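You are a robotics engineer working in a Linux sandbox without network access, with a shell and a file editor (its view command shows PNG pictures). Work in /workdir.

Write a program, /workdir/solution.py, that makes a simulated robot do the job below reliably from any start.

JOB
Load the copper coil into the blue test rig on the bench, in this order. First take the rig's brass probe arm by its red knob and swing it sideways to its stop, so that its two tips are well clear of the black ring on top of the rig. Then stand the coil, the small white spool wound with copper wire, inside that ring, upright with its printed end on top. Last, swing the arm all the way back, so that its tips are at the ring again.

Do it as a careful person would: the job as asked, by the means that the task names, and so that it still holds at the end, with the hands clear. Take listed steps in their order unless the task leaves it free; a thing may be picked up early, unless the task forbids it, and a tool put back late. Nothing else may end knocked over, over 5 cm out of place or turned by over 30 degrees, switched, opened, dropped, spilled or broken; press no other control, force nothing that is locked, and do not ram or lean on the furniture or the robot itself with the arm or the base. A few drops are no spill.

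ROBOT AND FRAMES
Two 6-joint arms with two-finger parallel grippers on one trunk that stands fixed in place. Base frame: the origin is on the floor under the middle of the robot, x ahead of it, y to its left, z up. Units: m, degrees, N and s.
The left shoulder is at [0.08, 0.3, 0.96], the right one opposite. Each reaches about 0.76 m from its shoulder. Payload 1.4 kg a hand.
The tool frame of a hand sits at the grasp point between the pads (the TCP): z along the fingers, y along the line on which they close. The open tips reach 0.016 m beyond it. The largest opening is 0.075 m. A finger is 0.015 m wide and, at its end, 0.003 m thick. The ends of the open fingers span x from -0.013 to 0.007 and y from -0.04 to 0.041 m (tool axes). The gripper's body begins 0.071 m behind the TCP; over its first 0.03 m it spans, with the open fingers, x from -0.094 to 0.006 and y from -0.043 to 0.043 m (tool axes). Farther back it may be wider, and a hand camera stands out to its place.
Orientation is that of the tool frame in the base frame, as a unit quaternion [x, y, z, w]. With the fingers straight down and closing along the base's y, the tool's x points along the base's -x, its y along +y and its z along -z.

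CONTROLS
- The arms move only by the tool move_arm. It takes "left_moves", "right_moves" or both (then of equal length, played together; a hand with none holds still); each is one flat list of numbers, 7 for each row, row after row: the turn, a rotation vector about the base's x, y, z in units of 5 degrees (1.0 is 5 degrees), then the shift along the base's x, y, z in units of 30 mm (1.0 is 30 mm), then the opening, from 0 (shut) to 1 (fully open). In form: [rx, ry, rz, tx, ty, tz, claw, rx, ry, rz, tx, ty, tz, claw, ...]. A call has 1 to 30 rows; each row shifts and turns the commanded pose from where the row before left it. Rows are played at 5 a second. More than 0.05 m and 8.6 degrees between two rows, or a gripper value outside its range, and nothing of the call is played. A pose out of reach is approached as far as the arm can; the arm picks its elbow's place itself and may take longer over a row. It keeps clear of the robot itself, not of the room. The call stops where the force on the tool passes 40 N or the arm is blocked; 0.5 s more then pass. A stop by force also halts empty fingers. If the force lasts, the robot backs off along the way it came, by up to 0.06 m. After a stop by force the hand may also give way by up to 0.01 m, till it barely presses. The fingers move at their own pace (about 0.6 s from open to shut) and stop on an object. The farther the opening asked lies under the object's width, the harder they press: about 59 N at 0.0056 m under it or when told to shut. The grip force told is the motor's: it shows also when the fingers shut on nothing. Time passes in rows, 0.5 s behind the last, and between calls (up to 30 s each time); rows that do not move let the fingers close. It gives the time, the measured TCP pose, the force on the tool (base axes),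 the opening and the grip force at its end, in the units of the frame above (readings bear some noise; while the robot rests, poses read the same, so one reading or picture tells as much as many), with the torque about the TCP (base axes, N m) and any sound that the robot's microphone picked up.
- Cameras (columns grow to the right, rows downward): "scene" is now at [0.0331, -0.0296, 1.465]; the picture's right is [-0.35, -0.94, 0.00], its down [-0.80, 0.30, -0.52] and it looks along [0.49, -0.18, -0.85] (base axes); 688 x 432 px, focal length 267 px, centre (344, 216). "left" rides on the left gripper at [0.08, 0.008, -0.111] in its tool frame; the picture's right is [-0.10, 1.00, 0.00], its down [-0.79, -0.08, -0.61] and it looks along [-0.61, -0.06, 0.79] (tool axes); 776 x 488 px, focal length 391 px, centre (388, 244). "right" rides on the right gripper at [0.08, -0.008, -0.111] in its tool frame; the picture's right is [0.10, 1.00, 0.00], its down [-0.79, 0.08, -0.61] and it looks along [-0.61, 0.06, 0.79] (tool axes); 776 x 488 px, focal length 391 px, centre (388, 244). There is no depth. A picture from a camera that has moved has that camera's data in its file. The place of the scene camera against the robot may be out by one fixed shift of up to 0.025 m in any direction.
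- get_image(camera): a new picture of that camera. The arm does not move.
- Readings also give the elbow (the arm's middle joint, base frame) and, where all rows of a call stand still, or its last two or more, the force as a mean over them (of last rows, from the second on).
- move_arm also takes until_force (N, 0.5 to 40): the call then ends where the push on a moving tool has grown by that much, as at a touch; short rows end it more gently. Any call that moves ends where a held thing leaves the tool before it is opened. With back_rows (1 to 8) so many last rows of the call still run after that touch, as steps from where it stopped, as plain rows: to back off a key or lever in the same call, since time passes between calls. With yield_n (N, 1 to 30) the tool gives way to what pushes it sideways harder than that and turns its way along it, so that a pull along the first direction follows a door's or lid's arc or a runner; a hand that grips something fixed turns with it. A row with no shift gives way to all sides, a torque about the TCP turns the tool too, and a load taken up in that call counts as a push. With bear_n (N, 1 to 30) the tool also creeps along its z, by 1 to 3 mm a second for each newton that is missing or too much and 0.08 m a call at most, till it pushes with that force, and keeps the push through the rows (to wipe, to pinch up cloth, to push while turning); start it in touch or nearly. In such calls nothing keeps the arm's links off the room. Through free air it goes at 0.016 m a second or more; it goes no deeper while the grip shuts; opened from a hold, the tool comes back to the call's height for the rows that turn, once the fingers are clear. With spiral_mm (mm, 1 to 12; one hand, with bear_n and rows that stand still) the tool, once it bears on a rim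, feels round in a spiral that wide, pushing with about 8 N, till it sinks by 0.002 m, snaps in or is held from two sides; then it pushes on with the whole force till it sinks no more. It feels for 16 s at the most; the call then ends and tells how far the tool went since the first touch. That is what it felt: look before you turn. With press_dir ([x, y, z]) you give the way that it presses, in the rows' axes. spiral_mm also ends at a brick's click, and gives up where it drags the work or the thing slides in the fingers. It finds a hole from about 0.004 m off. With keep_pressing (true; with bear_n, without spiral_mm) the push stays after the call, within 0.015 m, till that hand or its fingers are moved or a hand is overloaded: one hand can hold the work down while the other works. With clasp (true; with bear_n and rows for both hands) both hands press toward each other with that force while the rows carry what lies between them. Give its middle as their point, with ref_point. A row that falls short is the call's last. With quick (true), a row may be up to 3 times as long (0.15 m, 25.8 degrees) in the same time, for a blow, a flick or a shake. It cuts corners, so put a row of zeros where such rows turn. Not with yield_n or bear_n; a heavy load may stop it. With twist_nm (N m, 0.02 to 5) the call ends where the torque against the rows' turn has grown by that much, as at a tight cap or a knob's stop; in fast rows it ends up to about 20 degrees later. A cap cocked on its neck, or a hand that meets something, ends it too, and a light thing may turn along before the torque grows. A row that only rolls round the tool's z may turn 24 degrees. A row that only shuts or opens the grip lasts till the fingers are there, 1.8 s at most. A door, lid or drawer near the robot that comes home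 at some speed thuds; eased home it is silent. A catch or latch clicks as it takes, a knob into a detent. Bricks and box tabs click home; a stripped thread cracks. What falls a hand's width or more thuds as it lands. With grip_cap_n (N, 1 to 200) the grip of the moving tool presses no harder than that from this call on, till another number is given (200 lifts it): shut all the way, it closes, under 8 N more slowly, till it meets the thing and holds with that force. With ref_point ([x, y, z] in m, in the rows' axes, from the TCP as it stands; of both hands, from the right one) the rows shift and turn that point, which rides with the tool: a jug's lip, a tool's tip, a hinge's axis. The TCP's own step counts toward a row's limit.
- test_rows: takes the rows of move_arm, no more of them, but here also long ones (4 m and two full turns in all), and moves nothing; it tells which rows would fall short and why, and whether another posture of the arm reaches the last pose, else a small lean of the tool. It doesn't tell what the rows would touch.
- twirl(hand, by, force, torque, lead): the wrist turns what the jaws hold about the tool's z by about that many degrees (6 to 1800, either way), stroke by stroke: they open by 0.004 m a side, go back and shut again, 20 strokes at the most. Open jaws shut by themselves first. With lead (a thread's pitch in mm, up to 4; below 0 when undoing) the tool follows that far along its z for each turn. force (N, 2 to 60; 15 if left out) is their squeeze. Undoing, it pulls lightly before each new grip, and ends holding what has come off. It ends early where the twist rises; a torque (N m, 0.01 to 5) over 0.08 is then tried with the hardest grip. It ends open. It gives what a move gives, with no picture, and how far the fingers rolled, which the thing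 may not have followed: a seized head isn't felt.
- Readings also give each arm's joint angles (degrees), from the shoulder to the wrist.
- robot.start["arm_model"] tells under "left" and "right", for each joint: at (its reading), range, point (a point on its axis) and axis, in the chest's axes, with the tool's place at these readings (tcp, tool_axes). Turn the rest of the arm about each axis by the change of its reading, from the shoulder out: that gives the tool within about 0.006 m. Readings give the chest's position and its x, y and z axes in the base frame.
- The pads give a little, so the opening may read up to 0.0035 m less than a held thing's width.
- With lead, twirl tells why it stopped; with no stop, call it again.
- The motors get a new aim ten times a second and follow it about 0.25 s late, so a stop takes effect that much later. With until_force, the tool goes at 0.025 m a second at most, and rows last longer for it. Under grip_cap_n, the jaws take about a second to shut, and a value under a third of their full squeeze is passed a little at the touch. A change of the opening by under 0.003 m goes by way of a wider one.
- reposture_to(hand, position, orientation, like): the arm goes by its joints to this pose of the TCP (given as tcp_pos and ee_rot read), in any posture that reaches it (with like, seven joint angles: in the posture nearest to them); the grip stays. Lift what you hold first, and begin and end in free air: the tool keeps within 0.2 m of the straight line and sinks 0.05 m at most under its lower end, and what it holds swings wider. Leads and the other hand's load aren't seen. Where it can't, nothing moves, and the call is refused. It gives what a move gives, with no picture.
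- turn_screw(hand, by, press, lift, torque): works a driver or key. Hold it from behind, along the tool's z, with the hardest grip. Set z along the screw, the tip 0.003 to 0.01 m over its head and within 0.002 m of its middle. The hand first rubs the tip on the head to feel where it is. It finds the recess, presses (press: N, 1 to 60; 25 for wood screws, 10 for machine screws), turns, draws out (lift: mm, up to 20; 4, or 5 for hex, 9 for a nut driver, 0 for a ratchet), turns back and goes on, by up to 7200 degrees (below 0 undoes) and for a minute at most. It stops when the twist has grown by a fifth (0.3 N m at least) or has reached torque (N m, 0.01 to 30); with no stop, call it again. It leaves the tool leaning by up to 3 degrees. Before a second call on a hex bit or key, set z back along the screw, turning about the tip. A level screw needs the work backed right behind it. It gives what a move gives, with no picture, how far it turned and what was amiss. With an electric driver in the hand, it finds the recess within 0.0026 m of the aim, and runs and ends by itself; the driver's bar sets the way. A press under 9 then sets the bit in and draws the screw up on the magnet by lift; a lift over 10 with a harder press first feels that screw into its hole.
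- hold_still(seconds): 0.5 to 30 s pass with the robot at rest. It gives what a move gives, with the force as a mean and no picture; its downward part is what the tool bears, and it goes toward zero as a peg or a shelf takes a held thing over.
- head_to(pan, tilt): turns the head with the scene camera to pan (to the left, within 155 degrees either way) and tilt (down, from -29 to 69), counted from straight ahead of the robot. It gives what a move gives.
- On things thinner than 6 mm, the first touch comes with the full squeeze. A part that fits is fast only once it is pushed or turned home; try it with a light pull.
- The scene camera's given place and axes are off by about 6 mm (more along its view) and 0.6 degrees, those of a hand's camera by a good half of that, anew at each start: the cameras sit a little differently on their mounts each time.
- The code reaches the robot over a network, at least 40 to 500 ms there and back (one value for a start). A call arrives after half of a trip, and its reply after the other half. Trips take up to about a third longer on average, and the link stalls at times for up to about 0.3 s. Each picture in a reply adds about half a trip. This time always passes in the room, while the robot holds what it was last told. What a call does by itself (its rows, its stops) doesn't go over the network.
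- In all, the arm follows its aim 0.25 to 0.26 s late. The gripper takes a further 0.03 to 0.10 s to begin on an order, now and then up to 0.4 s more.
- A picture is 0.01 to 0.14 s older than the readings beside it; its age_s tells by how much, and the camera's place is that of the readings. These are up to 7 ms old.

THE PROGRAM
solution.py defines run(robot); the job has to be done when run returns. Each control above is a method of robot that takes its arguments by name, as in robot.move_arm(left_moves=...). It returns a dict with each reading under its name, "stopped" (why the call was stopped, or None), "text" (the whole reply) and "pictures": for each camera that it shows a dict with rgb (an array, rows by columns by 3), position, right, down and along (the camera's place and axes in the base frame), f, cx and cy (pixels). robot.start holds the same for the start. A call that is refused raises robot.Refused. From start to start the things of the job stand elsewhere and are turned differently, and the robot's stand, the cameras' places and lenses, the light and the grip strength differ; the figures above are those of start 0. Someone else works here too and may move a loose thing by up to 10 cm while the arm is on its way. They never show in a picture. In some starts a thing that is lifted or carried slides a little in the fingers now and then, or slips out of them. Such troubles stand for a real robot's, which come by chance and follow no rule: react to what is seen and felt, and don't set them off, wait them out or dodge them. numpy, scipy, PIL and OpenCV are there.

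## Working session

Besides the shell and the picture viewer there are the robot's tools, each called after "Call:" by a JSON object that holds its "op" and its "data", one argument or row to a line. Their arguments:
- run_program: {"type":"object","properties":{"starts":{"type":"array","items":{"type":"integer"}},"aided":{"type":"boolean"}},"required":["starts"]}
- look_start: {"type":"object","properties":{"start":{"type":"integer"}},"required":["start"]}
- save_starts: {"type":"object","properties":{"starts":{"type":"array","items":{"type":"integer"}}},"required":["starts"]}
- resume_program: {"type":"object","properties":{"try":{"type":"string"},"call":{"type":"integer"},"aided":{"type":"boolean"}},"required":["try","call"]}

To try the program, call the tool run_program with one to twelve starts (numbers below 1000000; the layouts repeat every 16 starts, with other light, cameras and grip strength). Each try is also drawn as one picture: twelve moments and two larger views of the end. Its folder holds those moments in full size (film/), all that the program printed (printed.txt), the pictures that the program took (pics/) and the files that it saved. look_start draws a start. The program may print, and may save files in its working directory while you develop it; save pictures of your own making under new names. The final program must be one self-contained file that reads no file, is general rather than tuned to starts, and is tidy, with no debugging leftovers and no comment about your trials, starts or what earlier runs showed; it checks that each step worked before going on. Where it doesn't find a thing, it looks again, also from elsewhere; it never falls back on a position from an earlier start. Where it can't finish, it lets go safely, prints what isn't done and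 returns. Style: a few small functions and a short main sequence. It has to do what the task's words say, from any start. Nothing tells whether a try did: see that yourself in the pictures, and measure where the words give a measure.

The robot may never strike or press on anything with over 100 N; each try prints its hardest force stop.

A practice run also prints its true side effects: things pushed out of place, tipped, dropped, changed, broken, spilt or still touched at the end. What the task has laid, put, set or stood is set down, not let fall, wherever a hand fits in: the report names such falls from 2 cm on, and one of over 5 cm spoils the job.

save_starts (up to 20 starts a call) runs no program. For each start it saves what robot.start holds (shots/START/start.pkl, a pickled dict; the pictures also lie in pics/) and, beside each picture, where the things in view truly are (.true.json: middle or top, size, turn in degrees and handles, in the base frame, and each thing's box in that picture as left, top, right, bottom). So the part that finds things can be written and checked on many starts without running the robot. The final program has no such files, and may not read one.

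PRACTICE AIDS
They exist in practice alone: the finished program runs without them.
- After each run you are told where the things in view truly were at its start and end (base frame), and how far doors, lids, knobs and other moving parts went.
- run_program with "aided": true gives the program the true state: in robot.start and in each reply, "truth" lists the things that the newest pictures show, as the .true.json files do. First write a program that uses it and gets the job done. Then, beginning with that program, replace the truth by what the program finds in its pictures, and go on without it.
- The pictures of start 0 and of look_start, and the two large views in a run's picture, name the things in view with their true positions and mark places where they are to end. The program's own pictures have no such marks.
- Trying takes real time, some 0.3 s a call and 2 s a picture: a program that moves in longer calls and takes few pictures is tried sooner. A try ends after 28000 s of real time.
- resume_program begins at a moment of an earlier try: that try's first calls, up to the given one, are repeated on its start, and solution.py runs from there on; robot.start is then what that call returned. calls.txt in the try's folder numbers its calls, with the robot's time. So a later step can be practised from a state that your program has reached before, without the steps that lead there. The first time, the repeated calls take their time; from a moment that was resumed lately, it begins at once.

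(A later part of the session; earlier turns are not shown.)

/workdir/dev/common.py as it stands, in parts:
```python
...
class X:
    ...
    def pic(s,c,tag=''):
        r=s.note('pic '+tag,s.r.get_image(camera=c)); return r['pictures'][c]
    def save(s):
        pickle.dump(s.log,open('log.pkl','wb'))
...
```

View /tmp/a.png

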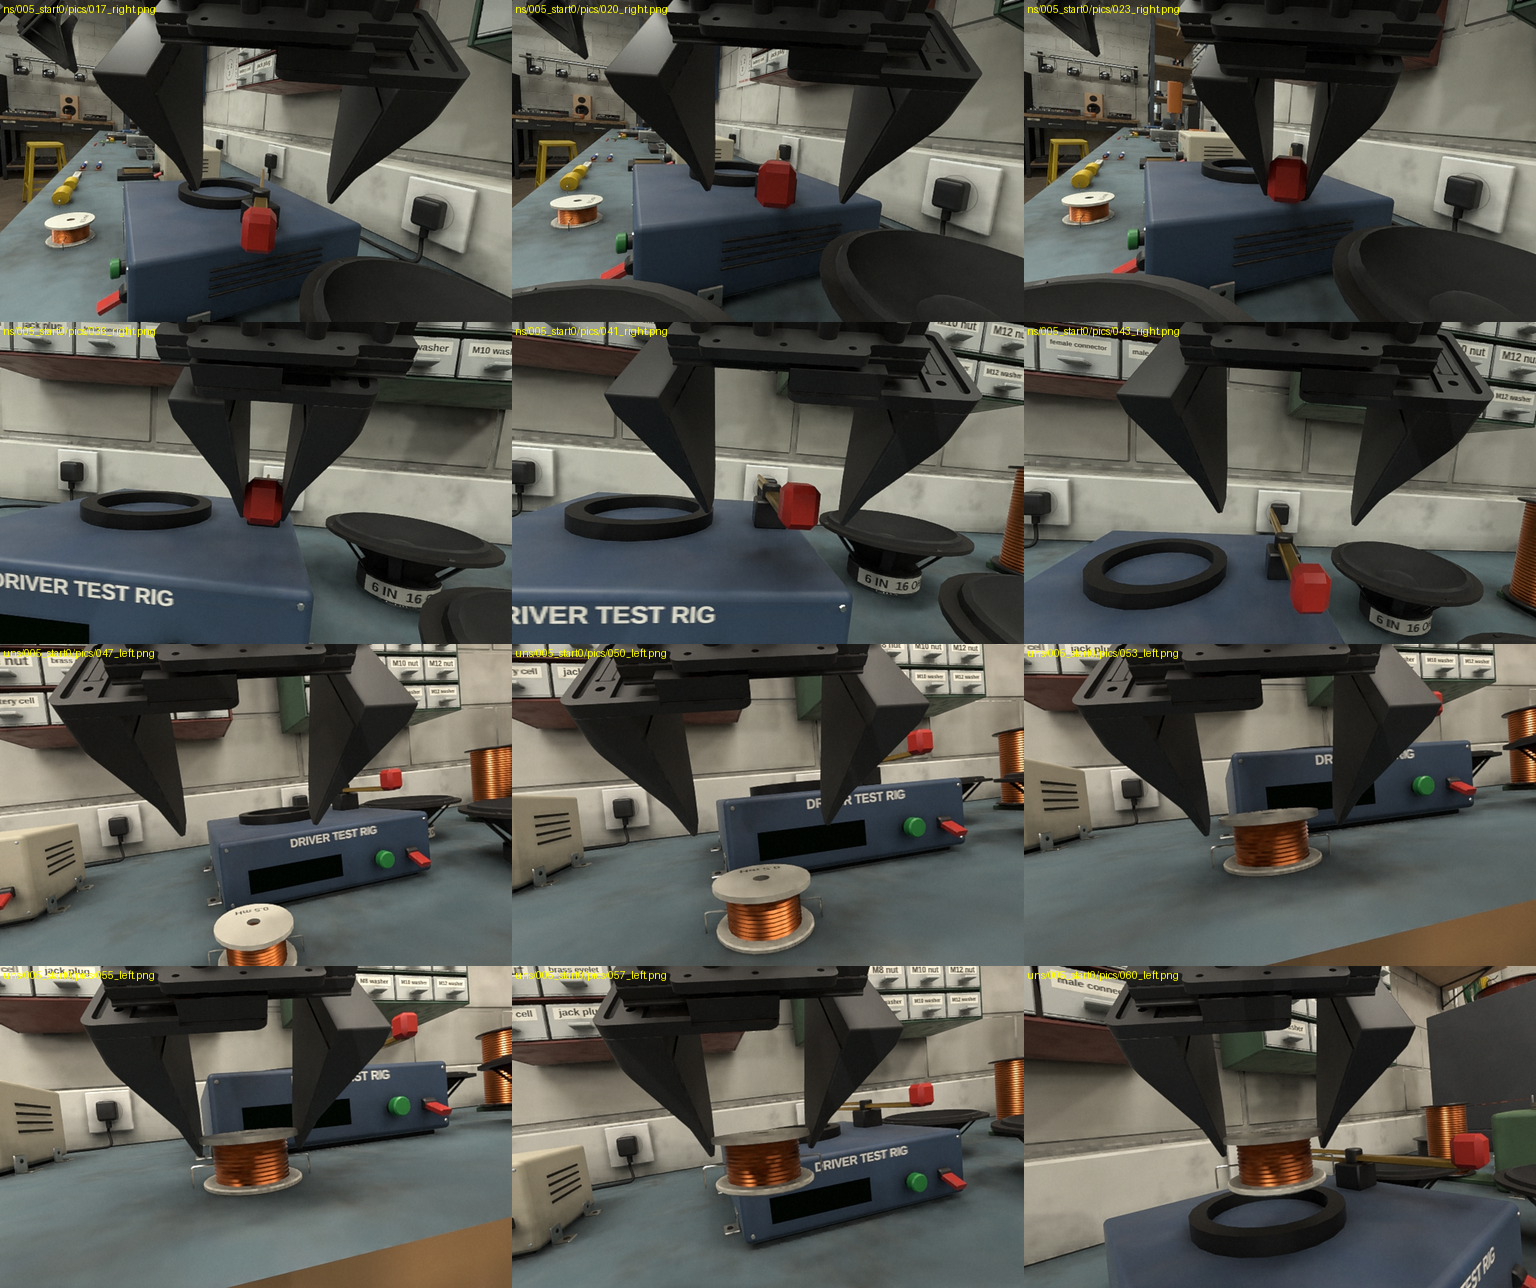

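View /tmp/b.png

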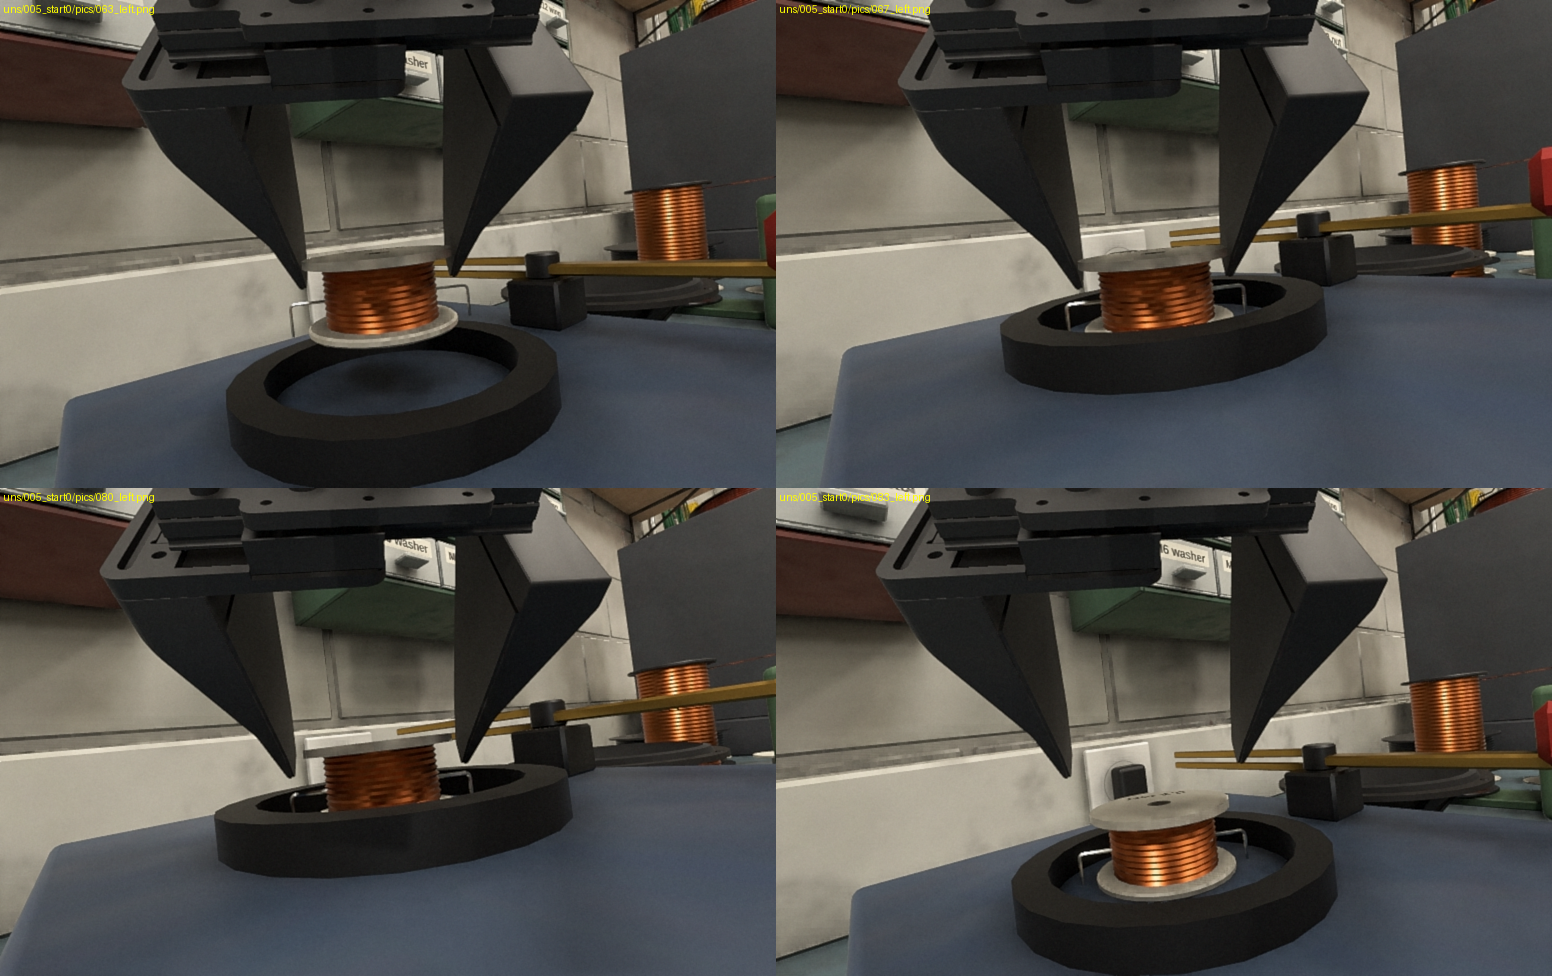

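```bash
cd /workdir && cat > dev/data.py <<'EOF'
import pickle, json, numpy as np, glob, os
from PIL import Image
def start(s):
    d=pickle.load(open(f'/workdir/shots/{s}/start.pkl','rb')); T={}
    for c in ['scene','left','right']:
        for t in json.load(open(f'/workdir/shots/{s}/pics/000_{c}.true.json'))['things']: T[t['name']]=t
    return d,T
def load(f):
    j=json.load(open(f[:-4]+'.json')); p={k:(np.array(v) if isinstance(v,list) else v) for k,v in j.items()}
    p['rgb']=np.array(Image.open(f).convert('RGB')); return p
EOF
cat > dev/t1.py <<'EOF'
import sys; sys.path.insert(0,'/workdir/dev')
from data import *
import cv2
def project(pic,P):
    d=P-pic['position']; z=d@pic['along']
    return np.stack([pic['cx']+pic['f']*(d@pic['right'])/z,pic['cy']+pic['f']*(d@pic['down'])/z],-1)
def top(pic,z,c,half=0.2,res=0.001):
    a=np.arange(-half,half,res)
    X,Y=np.meshgrid(c[0]-a,c[1]-a,indexing='ij')
    uv=project(pic,np.stack([X,Y,np.full_like(X,z)],-1)).astype(np.float32)
    return cv2.remap(pic['rgb'],uv[...,0],uv[...,1],cv2.INTER_CUBIC)
W=[]
for s in range(16):
    d,T=start(s); pic=d['pictures']['scene']; c=np.array(T['driver test rig cradle']['top'])
    im=top(pic,0.948,c+[-.05,-.05,0],0.19).copy()
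    cv2.circle(im,(140,140),46,(0,255,0),1); cv2.circle(im,(140,140),60,(0,255,0),1)
    W.append(im)
Image.fromarray(np.vstack([np.hstack(W[i*4:i*4+4]) for i in range(4)])).save('/tmp/a.png')
EOF
python3 dev/t1.py
```

```text
(no output)
```

View /tmp/a.png

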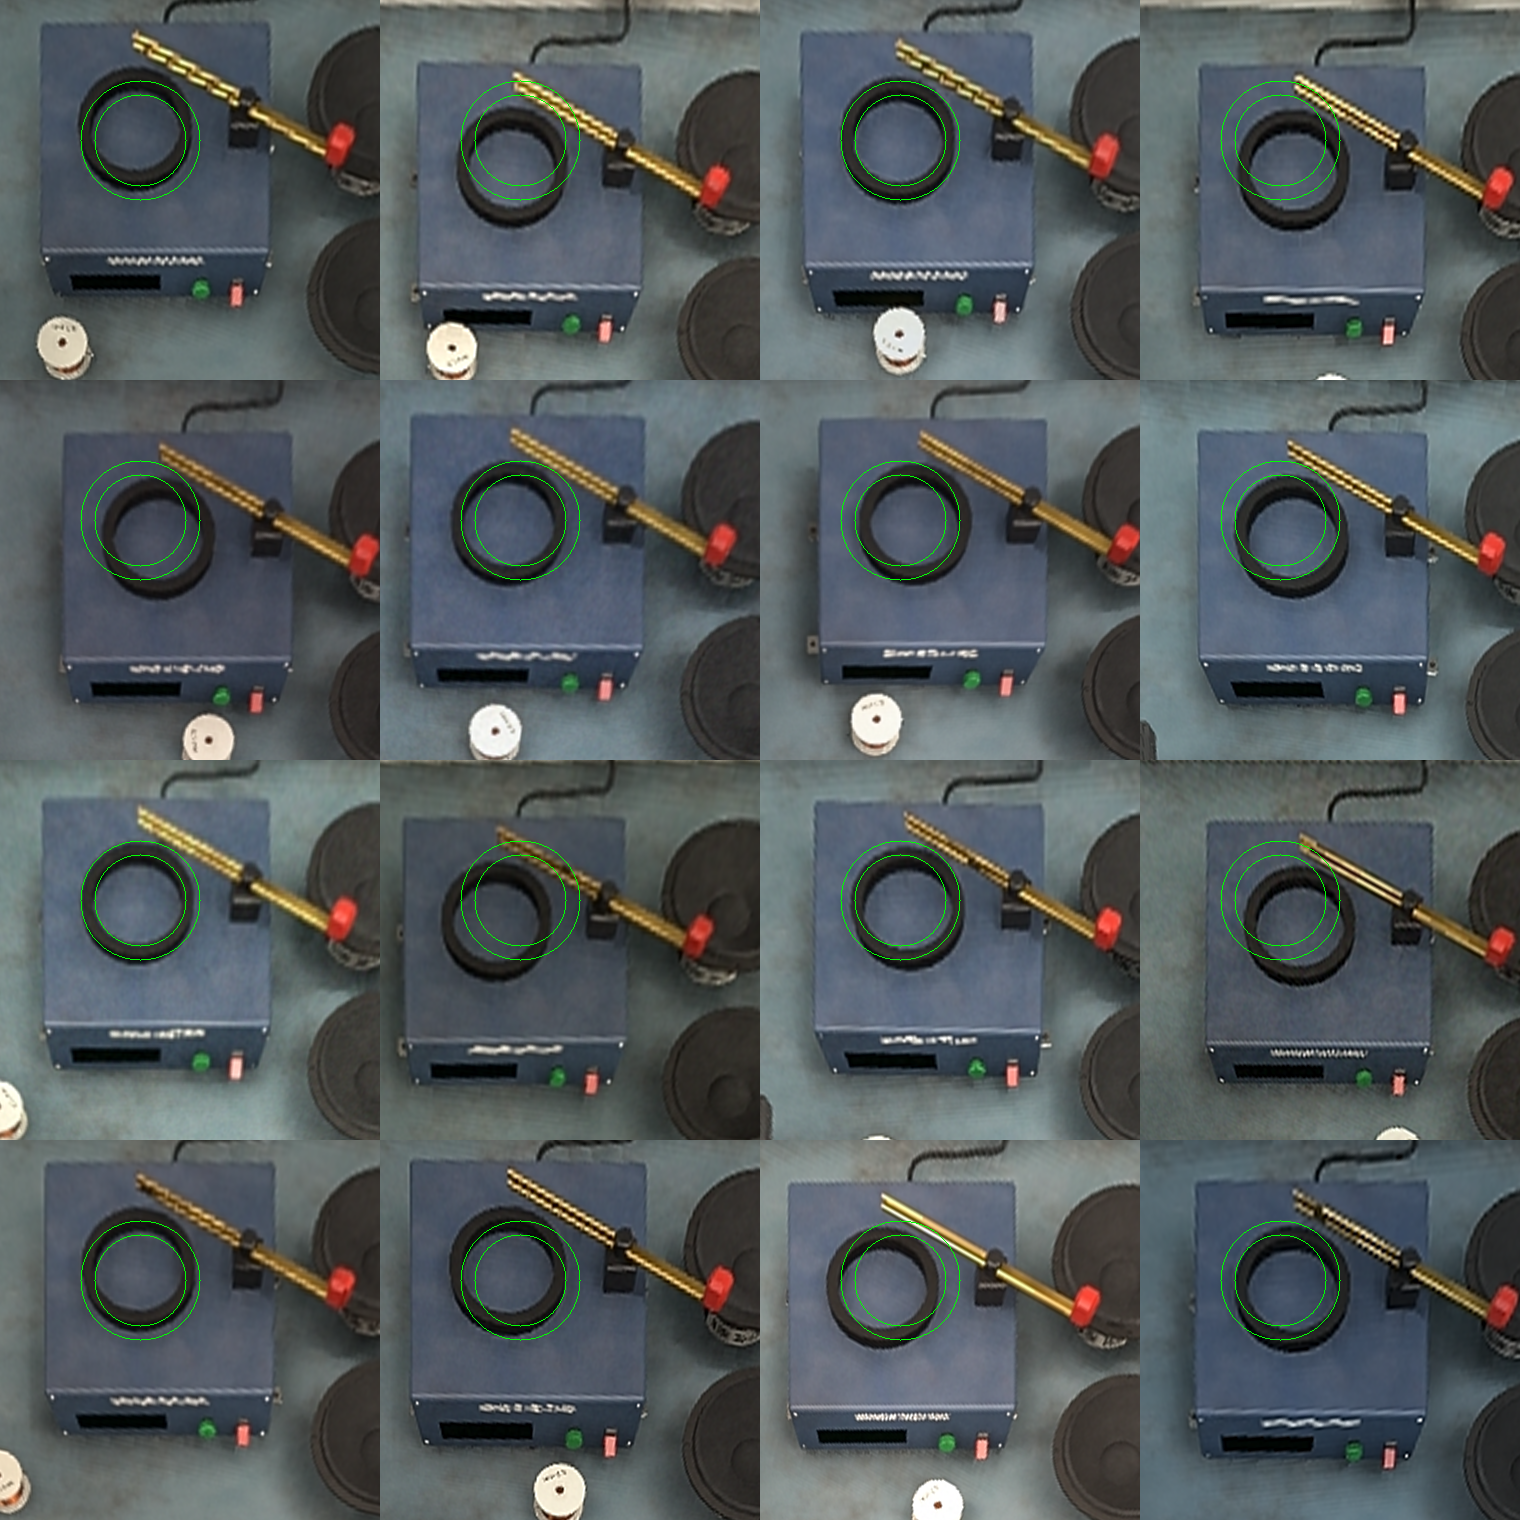

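```bash
cd /workdir && cat > dev/vis.py <<'EOF'
import cv2, numpy as np
from scipy.spatial import ConvexHull
from scipy.spatial.transform import Rotation
from scipy.ndimage import map_coordinates
UP=np.array([0,0,1.])
def project(pic, points):
    d = (points - pic["position"]) @ np.array([pic["right"], pic["down"], pic["along"]]).T
    return pic["f"] * d[..., :2] / np.maximum(d[..., 2:], 1e-3) + [pic["cx"] - 0.5, pic["cy"] - 0.5]
def drum(radius, low, high):
    a = np.linspace(0, 2 * np.pi, 48, endpoint=False)
    return np.array([[radius * np.cos(t), radius * np.sin(t), z] for z in (low, high) for t in a])
def block(half, bevel):
    signs = np.array([[x, y, z] for x in (-1, 1) for y in (-1, 1) for z in (-1, 1)])
    return np.vstack([signs * (np.array(half) - bevel * (1 - e)) for e in np.eye(3)])
def tint(rgb, hue, width):
    h, s, v = cv2.split(cv2.cvtColor(rgb.astype(np.float32) / 255, cv2.COLOR_RGB2HSV))
    off = np.abs((h - hue + 180) % 360 - 180)
    return np.clip(2 - 2*off / width, 0, 1) * np.clip((s - 0.3) / 0.2, 0, 1) * np.clip(s * v / 0.35, 0, 1)
def outline(pic, solid, n):
    uv = project(pic, solid)
    a = ConvexHull(uv).vertices
    b = np.roll(a, -1)
    edge = uv[b] - uv[a]
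    length = np.linalg.norm(edge, axis=1)
    at = np.interp(np.linspace(0, length.sum(), n, endpoint=False), np.r_[0, length.cumsum()], np.arange(len(a) + 1))
    i, part = at.astype(int), (at % 1)[:, None]
    return solid[a[i]] * (1 - part) + solid[b[i]] * part, (edge / length[:, None])[i] @ [[0, -1], [1, 0]]
def fit(pic, parts, guess, spread, tilt=0.05, tries=1500):
    rng = np.random.default_rng(0)
    mean, cov = np.r_[guess, 0, 0], np.diag(np.r_[[spread] * 3, tilt, tilt] ** 2)
    for gap in (9, 8, 6, 5, 4, 3, 3, 2, 2, 1.5, 1.5, 1.5):
        poses = rng.multivariate_normal(mean, cov, tries)
        poses[0]=mean
        turns = Rotation.from_rotvec(np.c_[poses[:, 3:], np.zeros(tries)]).as_matrix()
        score = np.zeros(tries)
        for solid, image in parts:
            points, normals = outline(pic, solid @ turns[0].T + mean[:3], 60)
            uv = project(pic, ((points - mean[:3]) @ turns[0]) @ turns.transpose(0, 2, 1) + poses[:, None, :3])
            soft = cv2.GaussianBlur(image, (0, 0), gap / 2)
            inner, outer = (cv2.remap(soft, (uv + s * gap * normals).astype(np.float32), None, cv2.INTER_LINEAR, borderMode=cv2.BORDER_REPLICATE) for s in (-1, 1))
            score += (inner - outer).mean(axis=1) / len(parts)
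        best = poses[np.argsort(score)[-tries // 25:]]
        mean, cov = best.mean(axis=0), 1.5 * np.cov(best.T)
    return mean[:3], Rotation.from_rotvec(np.r_[mean[3:], 0]), score.max()
def draw(pic,parts,c,R,im=None):
    im=pic['rgb'].copy() if im is None else im
    for solid,_ in parts:
        p,n=outline(pic,R.apply(solid)+c,90)
        for u,v in project(pic,p):
            if 0<=u<im.shape[1]-1 and 0<=v<im.shape[0]-1: im[int(round(v)),int(round(u))]=(0,255,0)
    return im
def crop(pic,im,c,half,scale=2):
    u,v=project(pic,c).round().astype(int); P=400
    im=np.pad(im,((P,P),(P,P),(0,0)))[v+P-half[1]:v+P+half[1],u+P-half[0]:u+P+half[0]]
    return cv2.resize(im[::-1,::-1],None,fx=scale,fy=scale,interpolation=cv2.INTER_NEAREST)
def pale(rgb):
    r, g, b = cv2.split(rgb.astype(np.float32))
    return np.clip((np.minimum(r, b)) / 150, 0, 1) * np.clip((r - b) / (r + b + 1) / 0.1 + 1.5, 0, 1)
def dark(rgb):
    return np.clip(np.log(90 / (rgb.max(axis=2).astype(np.float32) + 1)), 0, 1)
EOF
cat > dev/t2.py <<'EOF'
import sys; sys.path.insert(0,'/workdir/dev')
from data import *; from vis import *
from scipy.optimize import minimize
import time
P='/workdir/runs/005_start0/pics/'
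def coil_parts(rgb,rc=0.0205,fl=0.003):
    cu=tint(rgb,22,20); wh=pale(rgb)
    return [(drum(.028,.014-fl,.014),wh-cu),(drum(.028,-.014,-.014+fl),wh),(drum(rc,-.014+fl,.014-fl),cu)]
def ring_parts(rgb,ro=.056,ri=.045,h=.012):
    k=dark(rgb); return [(drum(ro,0,h),k),(drum(ri,h,h),-k),(drum(ri,0,0),-k)]
ims=[]
for f,g in (('050_left',[.366,.086,.874]),('053_left',[.366,.086,.874]),('063_left',[.553,0,.972]),('083_left',[.558,-.003,.949])):
    pic=load(P+f+'.png')
    for rc in (.020,.0205,.021,.0215,.022):
        t=time.time(); parts=coil_parts(pic['rgb'],rc); c,R,s=fit(pic,parts,np.array(g),.012)
        print(f,rc,np.round((c-g)*1000,1),R.as_rotvec(degrees=True).round(1),round(s,3),round(time.time()-t,2))
    parts=coil_parts(pic['rgb'],.021); c,R,s=fit(pic,parts,np.array(g),.012)
    ims.append(crop(pic,draw(pic,parts,c,R),c,(95,75)))
a=np.hstack(ims); ims=[]
for f in ('060_left','063_left','083_left','043_right'):
    pic=load(P+f+'.png'); g=np.array([.55,0,.935])
    for ri in (.044,.045,.046):
        o=''
        for h in (.011,.012,.013,.014):
            parts=ring_parts(pic['rgb'],.056,ri,h); c,R,s=fit(pic,parts,g,.012); o+=f' {s:.3f}'
        print(f,ri,o)
    parts=ring_parts(pic['rgb']); c,R,s=fit(pic,parts,g,.012); print(f,np.round((c-g)*1000,1),R.as_rotvec(degrees=True).round(1),round(s,3))
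    ims.append(crop(pic,draw(pic,parts,c,R),c,(190,90)))
Image.fromarray(np.vstack([a,np.hstack(ims[:2]),np.hstack(ims[2:])])).save('/tmp/a.png')
EOF
python3 dev/t2.py
```

```text
050_left 0.02 [9.8 4.4 3.1] [-1.1 -0.4  0. ] 0.293 0.44
050_left 0.0205 [11.3  4.1  2.6] [-1.2 -0.6  0. ] 0.326 0.41
050_left 0.021 [12.5  3.9  2.2] [-1.3 -0.8  0. ] 0.36 0.44
050_left 0.0215 [13.6  3.8  1.9] [-1.3 -1.1  0. ] 0.374 0.42
050_left 0.022 [14.7  3.6  1.5] [-1.4 -1.4  0. ] 0.367 0.43
053_left 0.02 [10.8  4.3  2.4] [-1.2 -0.5  0. ] 0.277 0.39
053_left 0.0205 [12.1  4.2  2.2] [-1.1 -0.5  0. ] 0.291 0.41
053_left 0.021 [13.5  4.   2.1] [-1.1 -0.6  0. ] 0.299 0.4
053_left 0.0215 [14.6  3.8  2. ] [-1.2 -0.7  0. ] 0.296 0.4
053_left 0.022 [15.9  3.5  1.9] [-1.2 -0.9  0. ] 0.281 0.4
063_left 0.02 [14.2 -5.  -2.2] [1.1 6.  0. ] 0.325 0.39
063_left 0.0205 [14.6 -4.6 -2.2] [1.2 6.  0. ] 0.333 0.4
063_left 0.021 [14.8 -4.1 -2.2] [1.5 5.8 0. ] 0.338 0.4
063_left 0.0215 [15.2 -4.5 -2.3] [1.5 5.8 0. ] 0.342 0.37
063_left 0.022 [15.7 -4.8 -2.4] [1.5 5.8 0. ] 0.333 0.37
083_left 0.02 [ 24.1 -13.9 -11.7] [ 5.4 13.7  0. ] 0.257 0.36
083_left 0.0205 [ 23.5 -15.7 -11.6] [ 4.9 13.8  0. ] 0.259 0.36
083_left 0.021 [ 23.6 -15.3 -11.6] [ 5.1 13.7  0. ] 0.264 0.35
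083_left 0.0215 [ 24.7 -11.2 -11.3] [ 6.4 12.9  0. ] 0.267 0.39
083_left 0.022 [ 26.1 -12.  -11.9] [ 6.3 13.1  0. ] 0.275 0.38
060_left 0.044  0.241 0.244 0.195 0.171
060_left 0.045  0.210 0.251 0.216 0.185
060_left 0.046  0.177 0.243 0.248 0.196
060_left [4.7 5.1 0.9] [-1.4  2.2  0. ] 0.251
063_left 0.044  0.140 0.130 0.126 0.137
063_left 0.045  0.135 0.131 0.130 0.125
063_left 0.046  0.135 0.138 0.163 0.126
063_left [ 36.6 -31.2  14.8] [-12.4  -1.5   0. ] 0.131
083_left 0.044  0.126 0.170 0.164 0.144
083_left 0.045  0.112 0.144 0.163 0.151
083_left 0.046  0.109 0.122 0.150 0.154
083_left [ 3.  -0.8 -0.3] [0.9 5.4 0. ] 0.144
043_right 0.044  0.357 0.344 0.257 0.235
043_right 0.045  0.327 0.364 0.321 0.234
043_right 0.046  0.258 0.344 0.358 0.300
043_right [-5.4 -3.6 -3.8] [0.7 1.2 0. ] 0.364
```

View /tmp/a.png

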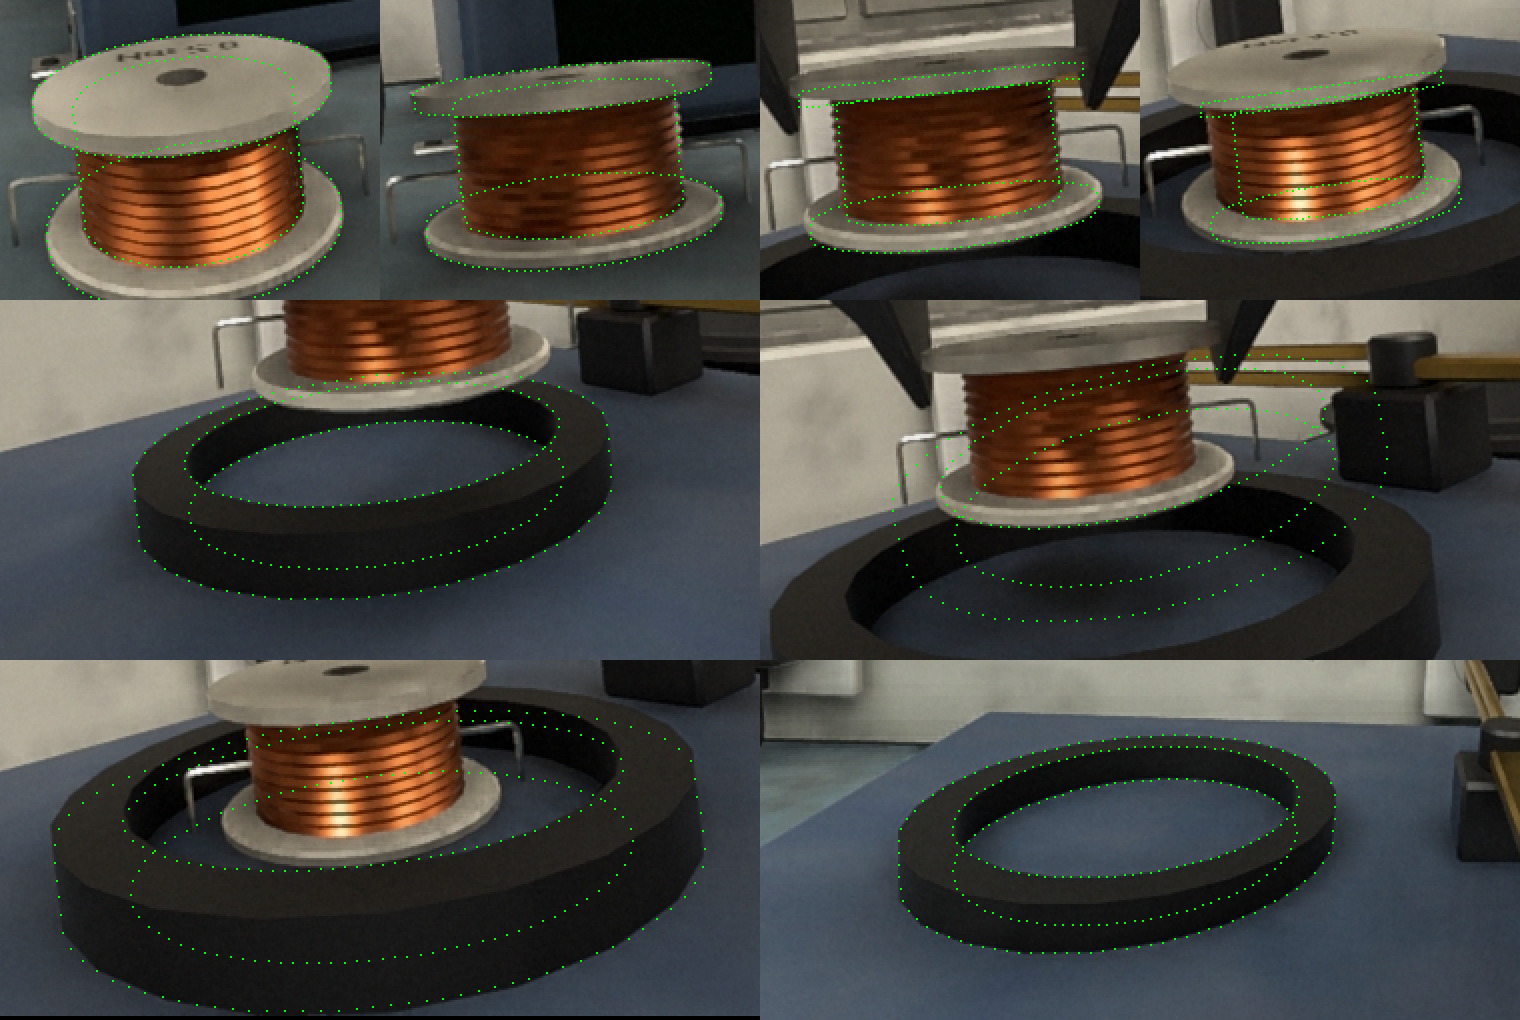

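```bash
cd /workdir && cat > dev/t3.py <<'EOF'
import sys; sys.path.insert(0,'/workdir/dev')
from data import *; from vis import *
rows=[]
for side in ('left','right'):
  for s in range(16):
    d,T=start(s); pic=d['pictures'][side]; rgb=pic['rgb'].astype(float)
    p=np.array(d[side+'_tcp_pos']); R=Rotation.from_quat(d[side+'_ee_rot'])
    cam=R.inv().apply(pic['position']-p)
    tips=project(pic,p+R.apply([[0,-.039,.016],[0,.039,.016]]))
    v=cv2.GaussianBlur(rgb.max(2),(0,0),.7); o=[]
    for u0,v0 in tips.astype(int):
        w=v[v0-30:v0+40,u0-25:u0+25]; thr=(np.percentile(w[:12],50)+np.percentile(w[-10:],10))/2
        n,l=cv2.connectedComponents((w<thr).astype(np.uint8)); k=np.bincount(l[-1][l[-1]>0]).argmax() if (l[-1]>0).any() else 0
        ys,xs=np.nonzero(l==k); m=ys<=ys.min()+3
        o+=[xs[m].mean()+u0-25,ys.min()+v0-30]
    body=rgb[440:480,300:480].reshape(-1,3).mean(0)
    print(side,s,(cam*1000).round(1),tips.round(1).ravel(),np.round(o,1),'sep',round(np.hypot(o[2]-o[0],o[3]-o[1]),1),'body',body.round(0))
EOF
python3 dev/t3.py; python3 - <<'EOF'
from PIL import Image
W=Image.new('RGB',(1552,976))
for i,f in enumerate(['003_left','007_right']):
    W.paste(Image.open(f'/workdir/runs/005_start0/pics/{f}.png').crop((180,160,568,404)).resize((776,488),Image.BICUBIC).point(lambda v:min(255,int(255*(v/255)**.6))),(i*776,0))
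W.crop((0,0,1552,488)).save('/tmp/a.png')
EOF
```

```text
left 0 [  80.4    7.1 -111.5] [290.  215.  492.4 198.1] [297.  213.  499.4 196. ] sep 203.1 body [54. 51. 47.]
left 1 [  80.4    8.7 -111.1] [285.3 215.7 487.8 199.3] [260.  185.  500.2 183. ] sep 240.2 body [65. 60. 54.]
left 2 [  80.8    8.6 -111.3] [285.9 215.3 488.1 198.3] [283.9 205.  494.2 223. ] sep 211.1 body [66. 63. 60.]
left 3 [  80.8    8.6 -111.1] [286.  216.2 488.2 199.7] [299.6 246.  494.9 227. ] sep 196.2 body [103.  94.  87.]
left 4 [  81.2    8.2 -111.5] [287.8 217.9 489.3 200.8] [297.3 238.  492.  196. ] sep 199.2 body [76. 63. 54.]
left 5 [  79.8    7.6 -111.4] [288.7 213.5 491.7 196.9] [282.3 208.  484.3 191. ] sep 202.7 body [76. 74. 71.]
left 6 [  80.7    8.  -110.4] [287.5 217.  490.7 200.3] [287.7 215.  486.6 198. ] sep 199.6 body [75. 72. 70.]
left 7 [  81.2    8.3 -111.5] [287.5 217.6 489.  200.9] [297.8 240.  500.8 238. ] sep 203.0 body [55. 55. 52.]
left 8 [  80.5    7.2 -111.3] [289.2 215.4 491.6 198.3] [304.1 237.  498.9 227. ] sep 195.1 body [108. 103.  92.]
left 9 [  79.8    8.1 -111.5] [287.  214.5 489.6 197.7] [290.7 204.  498.9 186. ] sep 208.9 body [63. 59. 52.]
left 10 [  80.7    7.9 -111.2] [288.1 216.1 490.5 199.6] [281.6 247.  503.1 169. ] sep 234.8 body [71. 73. 73.]
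left 11 [  81.     8.6 -111.1] [286.8 217.3 488.8 200.1] [284.8 212.  495.4 194. ] sep 211.4 body [41. 39. 36.]
left 12 [  80.7    7.6 -111.4] [289.7 215.9 491.9 199. ] [284.6 205.  488.6 187. ] sep 204.8 body [68. 63. 56.]
left 13 [  80.     7.6 -111.2] [288.5 214.8 491.4 197.9] [271.5 195.  492.  236. ] sep 224.3 body [50. 44. 39.]
left 14 [  79.5    7.6 -111.6] [287.8 213.9 490.6 196.7] [287.5 199.  496.1 182. ] sep 209.3 body [88. 84. 79.]
left 15 [  81.3    8.3 -111.1] [287.1 217.4 489.  200.8] [282.6 191.  488.6 184. ] sep 206.1 body [90. 88. 88.]
right 0 [  80.    -7.8 -110.3] [284.  199.8 487.8 216.7] [273.6 179.  479.3 198. ] sep 206.5 body [60. 60. 56.]
right 1 [  80.8   -7.9 -110.2] [284.1 200.8 487.4 218.1] [283.1 198.  492.3 214. ] sep 209.9 body [62. 58. 53.]
right 2 [  80.8   -8.3 -110. ] [284.4 200.4 487.9 217. ] [293.8 195.  488.3 235. ] sep 198.6 body [91. 86. 80.]
right 3 [  80.7   -7.9 -110. ] [283.9 200.9 487.4 218.1] [295.6 190.  495.2 208. ] sep 200.4 body [72. 69. 65.]
right 4 [  80.4   -8.4 -110.1] [285.5 201.  489.1 217.5] [293.9 198.  498.  255. ] sep 211.9 body [81. 74. 68.]
right 5 [  80.4   -7.4 -109.9] [283.4 199.8 487.5 216.7] [283.3 184.  493.8 202. ] sep 211.2 body [64. 61. 57.]
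right 6 [  80.5   -8.4 -110.2] [284.5 200.6 487.9 217.5] [277.5 193.  504.7 207. ] sep 227.6 body [66. 65. 63.]
right 7 [  80.5   -8.2 -110.2] [285.2 200.5 488.7 217.4] [290.6 176.  500.2 195. ] sep 210.5 body [79. 82. 83.]
right 8 [  80.    -8.  -110.5] [284.5 198.2 488.1 215.2] [275.2 183.  486.  233. ] sep 216.6 body [85. 83. 74.]
right 9 [  80.5   -7.7 -110.5] [283.5 200.4 486.7 217.5] [288.4 184.  497.1 200. ] sep 209.3 body [78. 72. 63.]
right 10 [  80.5   -8.4 -110. ] [285.4 200.2 489.2 217.2] [284.9 189.  500.9 211. ] sep 217.1 body [67. 71. 71.]
right 11 [  80.7   -8.4 -110.1] [285.4 200.6 488.8 217.3] [288.8 198.  493.9 214. ] sep 205.7 body [53. 47. 42.]
right 12 [  80.1   -7.6 -110.3] [283.7 199.2 487.6 216.2] [279.4 197.  488.6 215. ] sep 210.0 body [67. 60. 49.]
right 13 [  80.5   -7.7 -110.4] [283.4 200.3 486.8 216.9] [280.2 184.  488.9 193. ] sep 208.9 body [64. 60. 54.]
right 14 [  80.6   -7.1 -110.1] [281.5 200.3 485.2 217.2] [283.7 186.  493.7 205. ] sep 210.9 body [77. 71. 65.]
right 15 [  80.4   -8.4 -110.1] [284.9 200.9 488.5 217.5] [278.4 181.  488.9 202. ] sep 211.5 body [69. 71. 72.]
```

View /tmp/a.png

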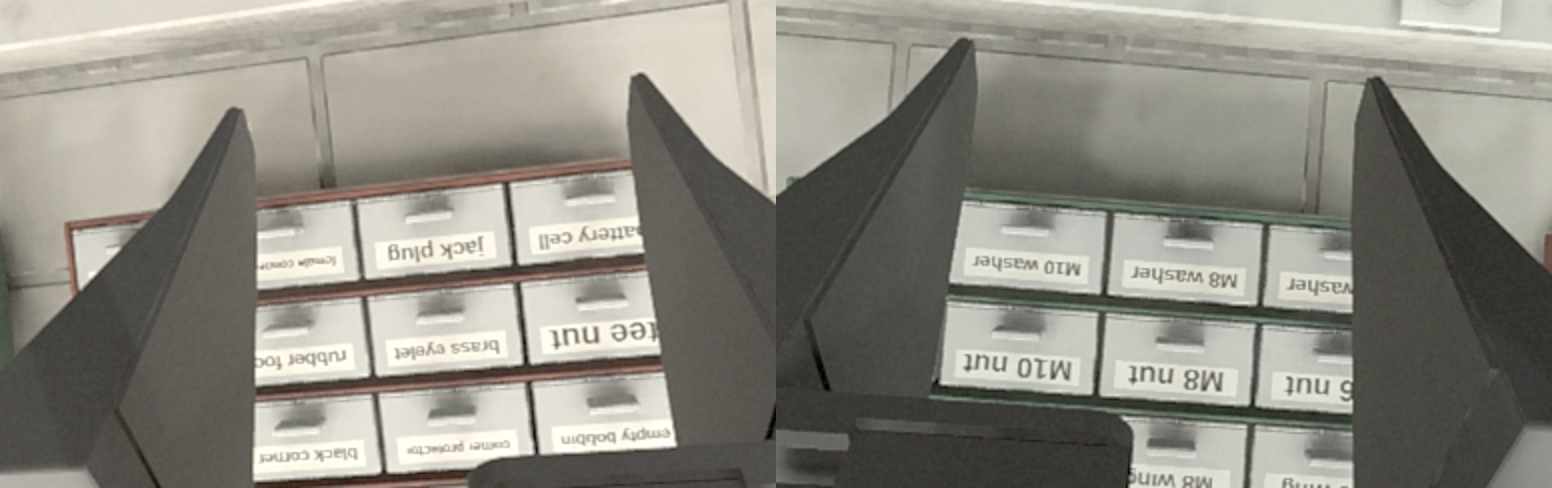

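```bash
cd /workdir && cat > dev/vis.py <<'EOF'
import cv2, numpy as np
from scipy.spatial import ConvexHull
from scipy.spatial.transform import Rotation
UP=np.array([0,0,1.])
def project(pic, points):
    d = (points - pic["position"]) @ np.array([pic["right"], pic["down"], pic["along"]]).T
    return (pic["f"] * d[..., :2] / np.maximum(d[..., 2:], 1e-3) + [pic["cx"] - 0.5, pic["cy"] - 0.5]).astype(np.float32)
def drum(radius, low, high):
    a = np.linspace(0, 2 * np.pi, 48, endpoint=False)
    return np.array([[radius * np.cos(t), radius * np.sin(t), z] for z in (low, high) for t in a])
def block(half, bevel):
    signs = np.array([[x, y, z] for x in (-1, 1) for y in (-1, 1) for z in (-1, 1)])
    return np.vstack([signs * (np.array(half) - bevel * (1 - e)) for e in np.eye(3)])
def ramp(x, low, high):
    return np.clip((x - low) / (high - low), 0, 1)
def colours(rgb, grey):
    rgb = cv2.GaussianBlur((rgb * (np.mean(grey) / grey) / 255).astype(np.float32), (0, 0), 0.7)
    hue, sat, value = cv2.split(cv2.cvtColor(rgb, cv2.COLOR_RGB2HSV))
    def tint(middle, width):
        return ramp(np.abs((hue - middle + 180) % 360 - 180), width + 4, width - 4) * ramp(sat, 0.35, 0.6) * ramp(sat * value, 0.04, 0.2)
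    blue = ramp((rgb[..., 2] - rgb[..., 0]) / (value + 0.1), 0.08, 0.22)
    plain = (1 - blue) * ramp(sat, 0.45, 0.25)
    light = ramp(value / np.median(value), 0.4, 0.8)
    return dict(red=tint(0, 10), copper=tint(21, 12), brass=tint(45, 12), blue=blue, white=plain * light, black=(1 - blue) * (1 - light), light=light)
def outline(pic, solid, n=60):
    uv = project(pic, solid)
    a = ConvexHull(uv).vertices
    b = np.roll(a, -1)
    edge = uv[b] - uv[a]
    length = np.linalg.norm(edge, axis=1)
    at = np.interp(np.linspace(0, length.sum(), n, endpoint=False), np.r_[0, length.cumsum()], np.arange(len(a) + 1))
    i, part = at.astype(int), (at % 1)[:, None]
    return solid[a[i]] * (1 - part) + solid[b[i]] * part, (edge / length[:, None])[i, ::-1] * np.float32([1, -1])
def sample(image, uv):
    return cv2.remap(image, uv, None, cv2.INTER_LINEAR)
def fit(pic, parts, guess, spread, tilt=0.05, seed=0):
    rng = np.random.default_rng(seed)
    poses = rng.normal(np.r_[guess, 0, 0], [spread] * 3 + [tilt] * 2, (8000, 5))
    best = np.r_[guess, 0, 0]
    for gap in np.geomspace(9, 1.5, 14).tolist():
        turns = Rotation.from_rotvec(np.c_[poses[:, 3:], np.zeros(len(poses))]).as_matrix()
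        now = Rotation.from_rotvec(np.r_[best[3:], 0])
        score = 0
        for solid, inside, outside in parts:
            points, normals = outline(pic, now.apply(solid) + best[:3])
            uv = project(pic, now.inv().apply(points - best[:3]) @ turns.transpose(0, 2, 1) + poses[:, None, :3])
            inner, outer = (sample(cv2.GaussianBlur(image, (0, 0), gap / 2), uv + step * normals) for image, step in ((inside, -gap), (outside, gap)))
            score = score + (inner * outer).mean(axis=1) / len(parts)
        elite = poses[np.argsort(-score)[:40]]
        best = elite[0]
        ray = best[:3] - pic["position"]
        noise = rng.normal(0, 0.6 * gap / pic["f"], (800, 6))
        steps = np.c_[noise[:, :3] * np.linalg.norm(ray) + 4 * noise[:, 5:] * ray, 40 * tilt * noise[:, 3:5]]
        poses = np.vstack([elite, np.tile(elite, (20, 1)) + steps])
    best = elite[:10].mean(axis=0)
    return best[:3], Rotation.from_rotvec(np.r_[best[3:], 0]), float(score.max())
def draw(pic,parts,c,R,im=None):
    im=pic['rgb'].copy() if im is None else im
    for solid,*_ in parts:
        p,n=outline(pic,R.apply(solid)+c,90)
        for u,v in project(pic,p):
            if 0<=u<im.shape[1]-1 and 0<=v<im.shape[0]-1: im[int(round(v)),int(round(u))]=(0,255,0)
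    return im
def crop(pic,im,c,half,scale=2):
    u,v=project(pic,c).round().astype(int).clip(-100,850); P=700
    im=np.pad(im,((P,P),(P,P),(0,0)))[v+P-half[1]:v+P+half[1],u+P-half[0]:u+P+half[0]]
    return cv2.resize(im[::-1,::-1],None,fx=scale,fy=scale,interpolation=cv2.INTER_NEAREST)
def col(pic):
    return colours(pic['rgb'],np.median(pic['rgb'][450:480,300:480],axis=(0,1)))
def coil_parts(c,rc=0.0215,fl=0.003):
    return [(drum(.028,.014-fl,.014),c['white'],1-c['white']),(drum(.028,-.014,-.014+fl),c['white'],1-c['white']),(drum(rc,-.014+fl,.014-fl),c['copper'],1-c['copper'])]
def ring_parts(c,ro=.058,ri=.046,h=.012):
    return [(drum(ro,0,h),c['black'],c['blue']),(drum(ri,h,h),c['blue'],c['black']),(drum(ri,0,0),c['blue'],c['black'])]
def knob_parts(c,yaw,half=(.01,.01,.012),bevel=.003):
    return [(Rotation.from_euler('z',yaw,degrees=True).apply(block(half,bevel)),c['red'],1-c['red'])]
EOF
cat > dev/t2.py <<'EOF'
import sys; sys.path.insert(0,'/workdir/dev')
from data import *; from vis import *
import time
P='/workdir/runs/005_start0/pics/'
def rep(f,g,c,R,s): print(f,np.round((c-g)*1000,1),R.as_rotvec(degrees=True).round(1)[:2],round(s,3))
ims=[]
for f,g in (('050_left',[.366,.086,.874]),('053_left',[.366,.086,.874]),('063_left',[.553,0,.972]),('083_left',[.558,-.003,.949])):
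    pic=load(P+f+'.png'); parts=coil_parts(col(pic)); g=np.array(g)
    for seed in range(3):
        t=time.time(); c,R,s=fit(pic,parts,g+np.random.default_rng(seed).normal(0,.008,3),.012,seed=seed); rep(f,g,c,R,s)
    ims.append(crop(pic,draw(pic,parts,c,R),c,(95,75)))
print(time.time()-t)
a=np.hstack(ims); ims=[]
for f in ('060_left','063_left','083_left','043_right'):
    pic=load(P+f+'.png'); g=np.array([.55,0,.935]); parts=ring_parts(col(pic))
    for seed in range(3):
        c,R,s=fit(pic,parts,g+np.random.default_rng(seed).normal(0,.008,3),.012,seed=seed); rep(f,g,c,R,s)
    ims.append(crop(pic,draw(pic,parts,c,R),c,(190,90)))
b=[]
for f,g,y in (('005_start0/pics/011_right',[.5,-.1966,.978],60),('005_start0/pics/017_right',[.5,-.1966,.978],60),('005_start0/pics/020_right',[.5,-.1966,.978],60),('005_start0/pics/043_right',[.45,-.11,.978],0),('004_start0/pics/015_right',[.5,-.1966,.978],60)):
    pic=load('/workdir/runs/'+f+'.png'); g=np.array(g); parts=knob_parts(col(pic),y)
    for seed in range(2):
        c,R,s=fit(pic,parts,g+np.random.default_rng(seed).normal(0,.008,3),.012,tilt=.01,seed=seed); rep(f,g,c,R,s)
    b.append(crop(pic,draw(pic,parts,c,R),c,(38,45),4))
Image.fromarray(np.vstack([a,np.hstack(ims[:2]),np.hstack(ims[2:]),np.hstack(b)])).save('/tmp/a.png')
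EOF
python3 dev/t2.py
```

```text
050_left [12.8  3.8  2.2] [-1.4 -1. ] 0.439
050_left [12.7  3.7  2.3] [-1.2 -1.1] 0.434
050_left [12.9  3.8  2.2] [-1.4 -1. ] 0.433
053_left [14.5  3.3  2.1] [-1.4 -0.7] 0.469
053_left [14.4  3.4  2.1] [-1.3 -0.6] 0.472
053_left [14.4  3.5  2.1] [-1.2 -0.6] 0.471
063_left [14.8 -4.1 -2.3] [1.9 5.7] 0.405
063_left [15.5 -4.4 -2.4] [1.6 5.3] 0.424
063_left [14.9 -4.1 -2.4] [2.1 5.7] 0.406
083_left [ 9.9 -3.4  0.6] [-1.6  1.1] 0.399
083_left [10.1 -3.5  0.4] [-1.4  1.1] 0.401
083_left [10.  -3.4  0.4] [-1.5  1.2] 0.4
0.5464820861816406
060_left [11.1  1.5 -1.7] [-1.5  2. ] 0.287
060_left [10.9  1.7 -1.5] [-1.4  1.9] 0.284
060_left [11.   1.7 -1.6] [-1.4  1.9] 0.284
063_left [ 8.5 -1.1  0.9] [-1.2  2.6] 0.074
063_left [ 8.6 -1.3  0.8] [-1.2  2.5] 0.075
063_left [ 8.5 -1.1  0.9] [-1.1  2.5] 0.075
083_left [ 7.1 -3.4  1.1] [-1.3  2.2] 0.092
083_left [ 7.3 -3.6  1. ] [-1.3  2.3] 0.092
083_left [ 7.1 -3.2  1.1] [-1.3  2.3] 0.092
043_right [ 5.5  0.1 -8.8] [1.1 0.4] 0.399
043_right [ 5.3 -0.  -8.7] [1.  0.5] 0.401
043_right [ 5.  -0.1 -8.7] [0.9 0.6] 0.399
005_start0/pics/011_right [10.5 12.4 -9.8] [ 0.4 -0.2] 0.783
005_start0/pics/011_right [10.4 12.1 -9.6] [-0.4 -0.5] 0.786
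005_start0/pics/017_right [ 9.9  8.9 -8.5] [-1.1 -0.5] 0.718
005_start0/pics/017_right [ 9.9  9.1 -8.6] [-1.  -0.7] 0.721
005_start0/pics/020_right [10.3  8.4 -7.5] [-1.4  0.4] 0.575
005_start0/pics/020_right [10.4  8.5 -7.6] [-1.1  1.6] 0.575
005_start0/pics/043_right [ 12.5  -6.7 -13.9] [0.8 0.6] 0.752
005_start0/pics/043_right [ 12.5  -6.7 -14. ] [1.2 0.3] 0.753
004_start0/pics/015_right [ 14.4   2.4 -14.6] [0.1 0.4] 0.809
004_start0/pics/015_right [ 14.6   2.5 -14.8] [-0.3  0.1] 0.809
```

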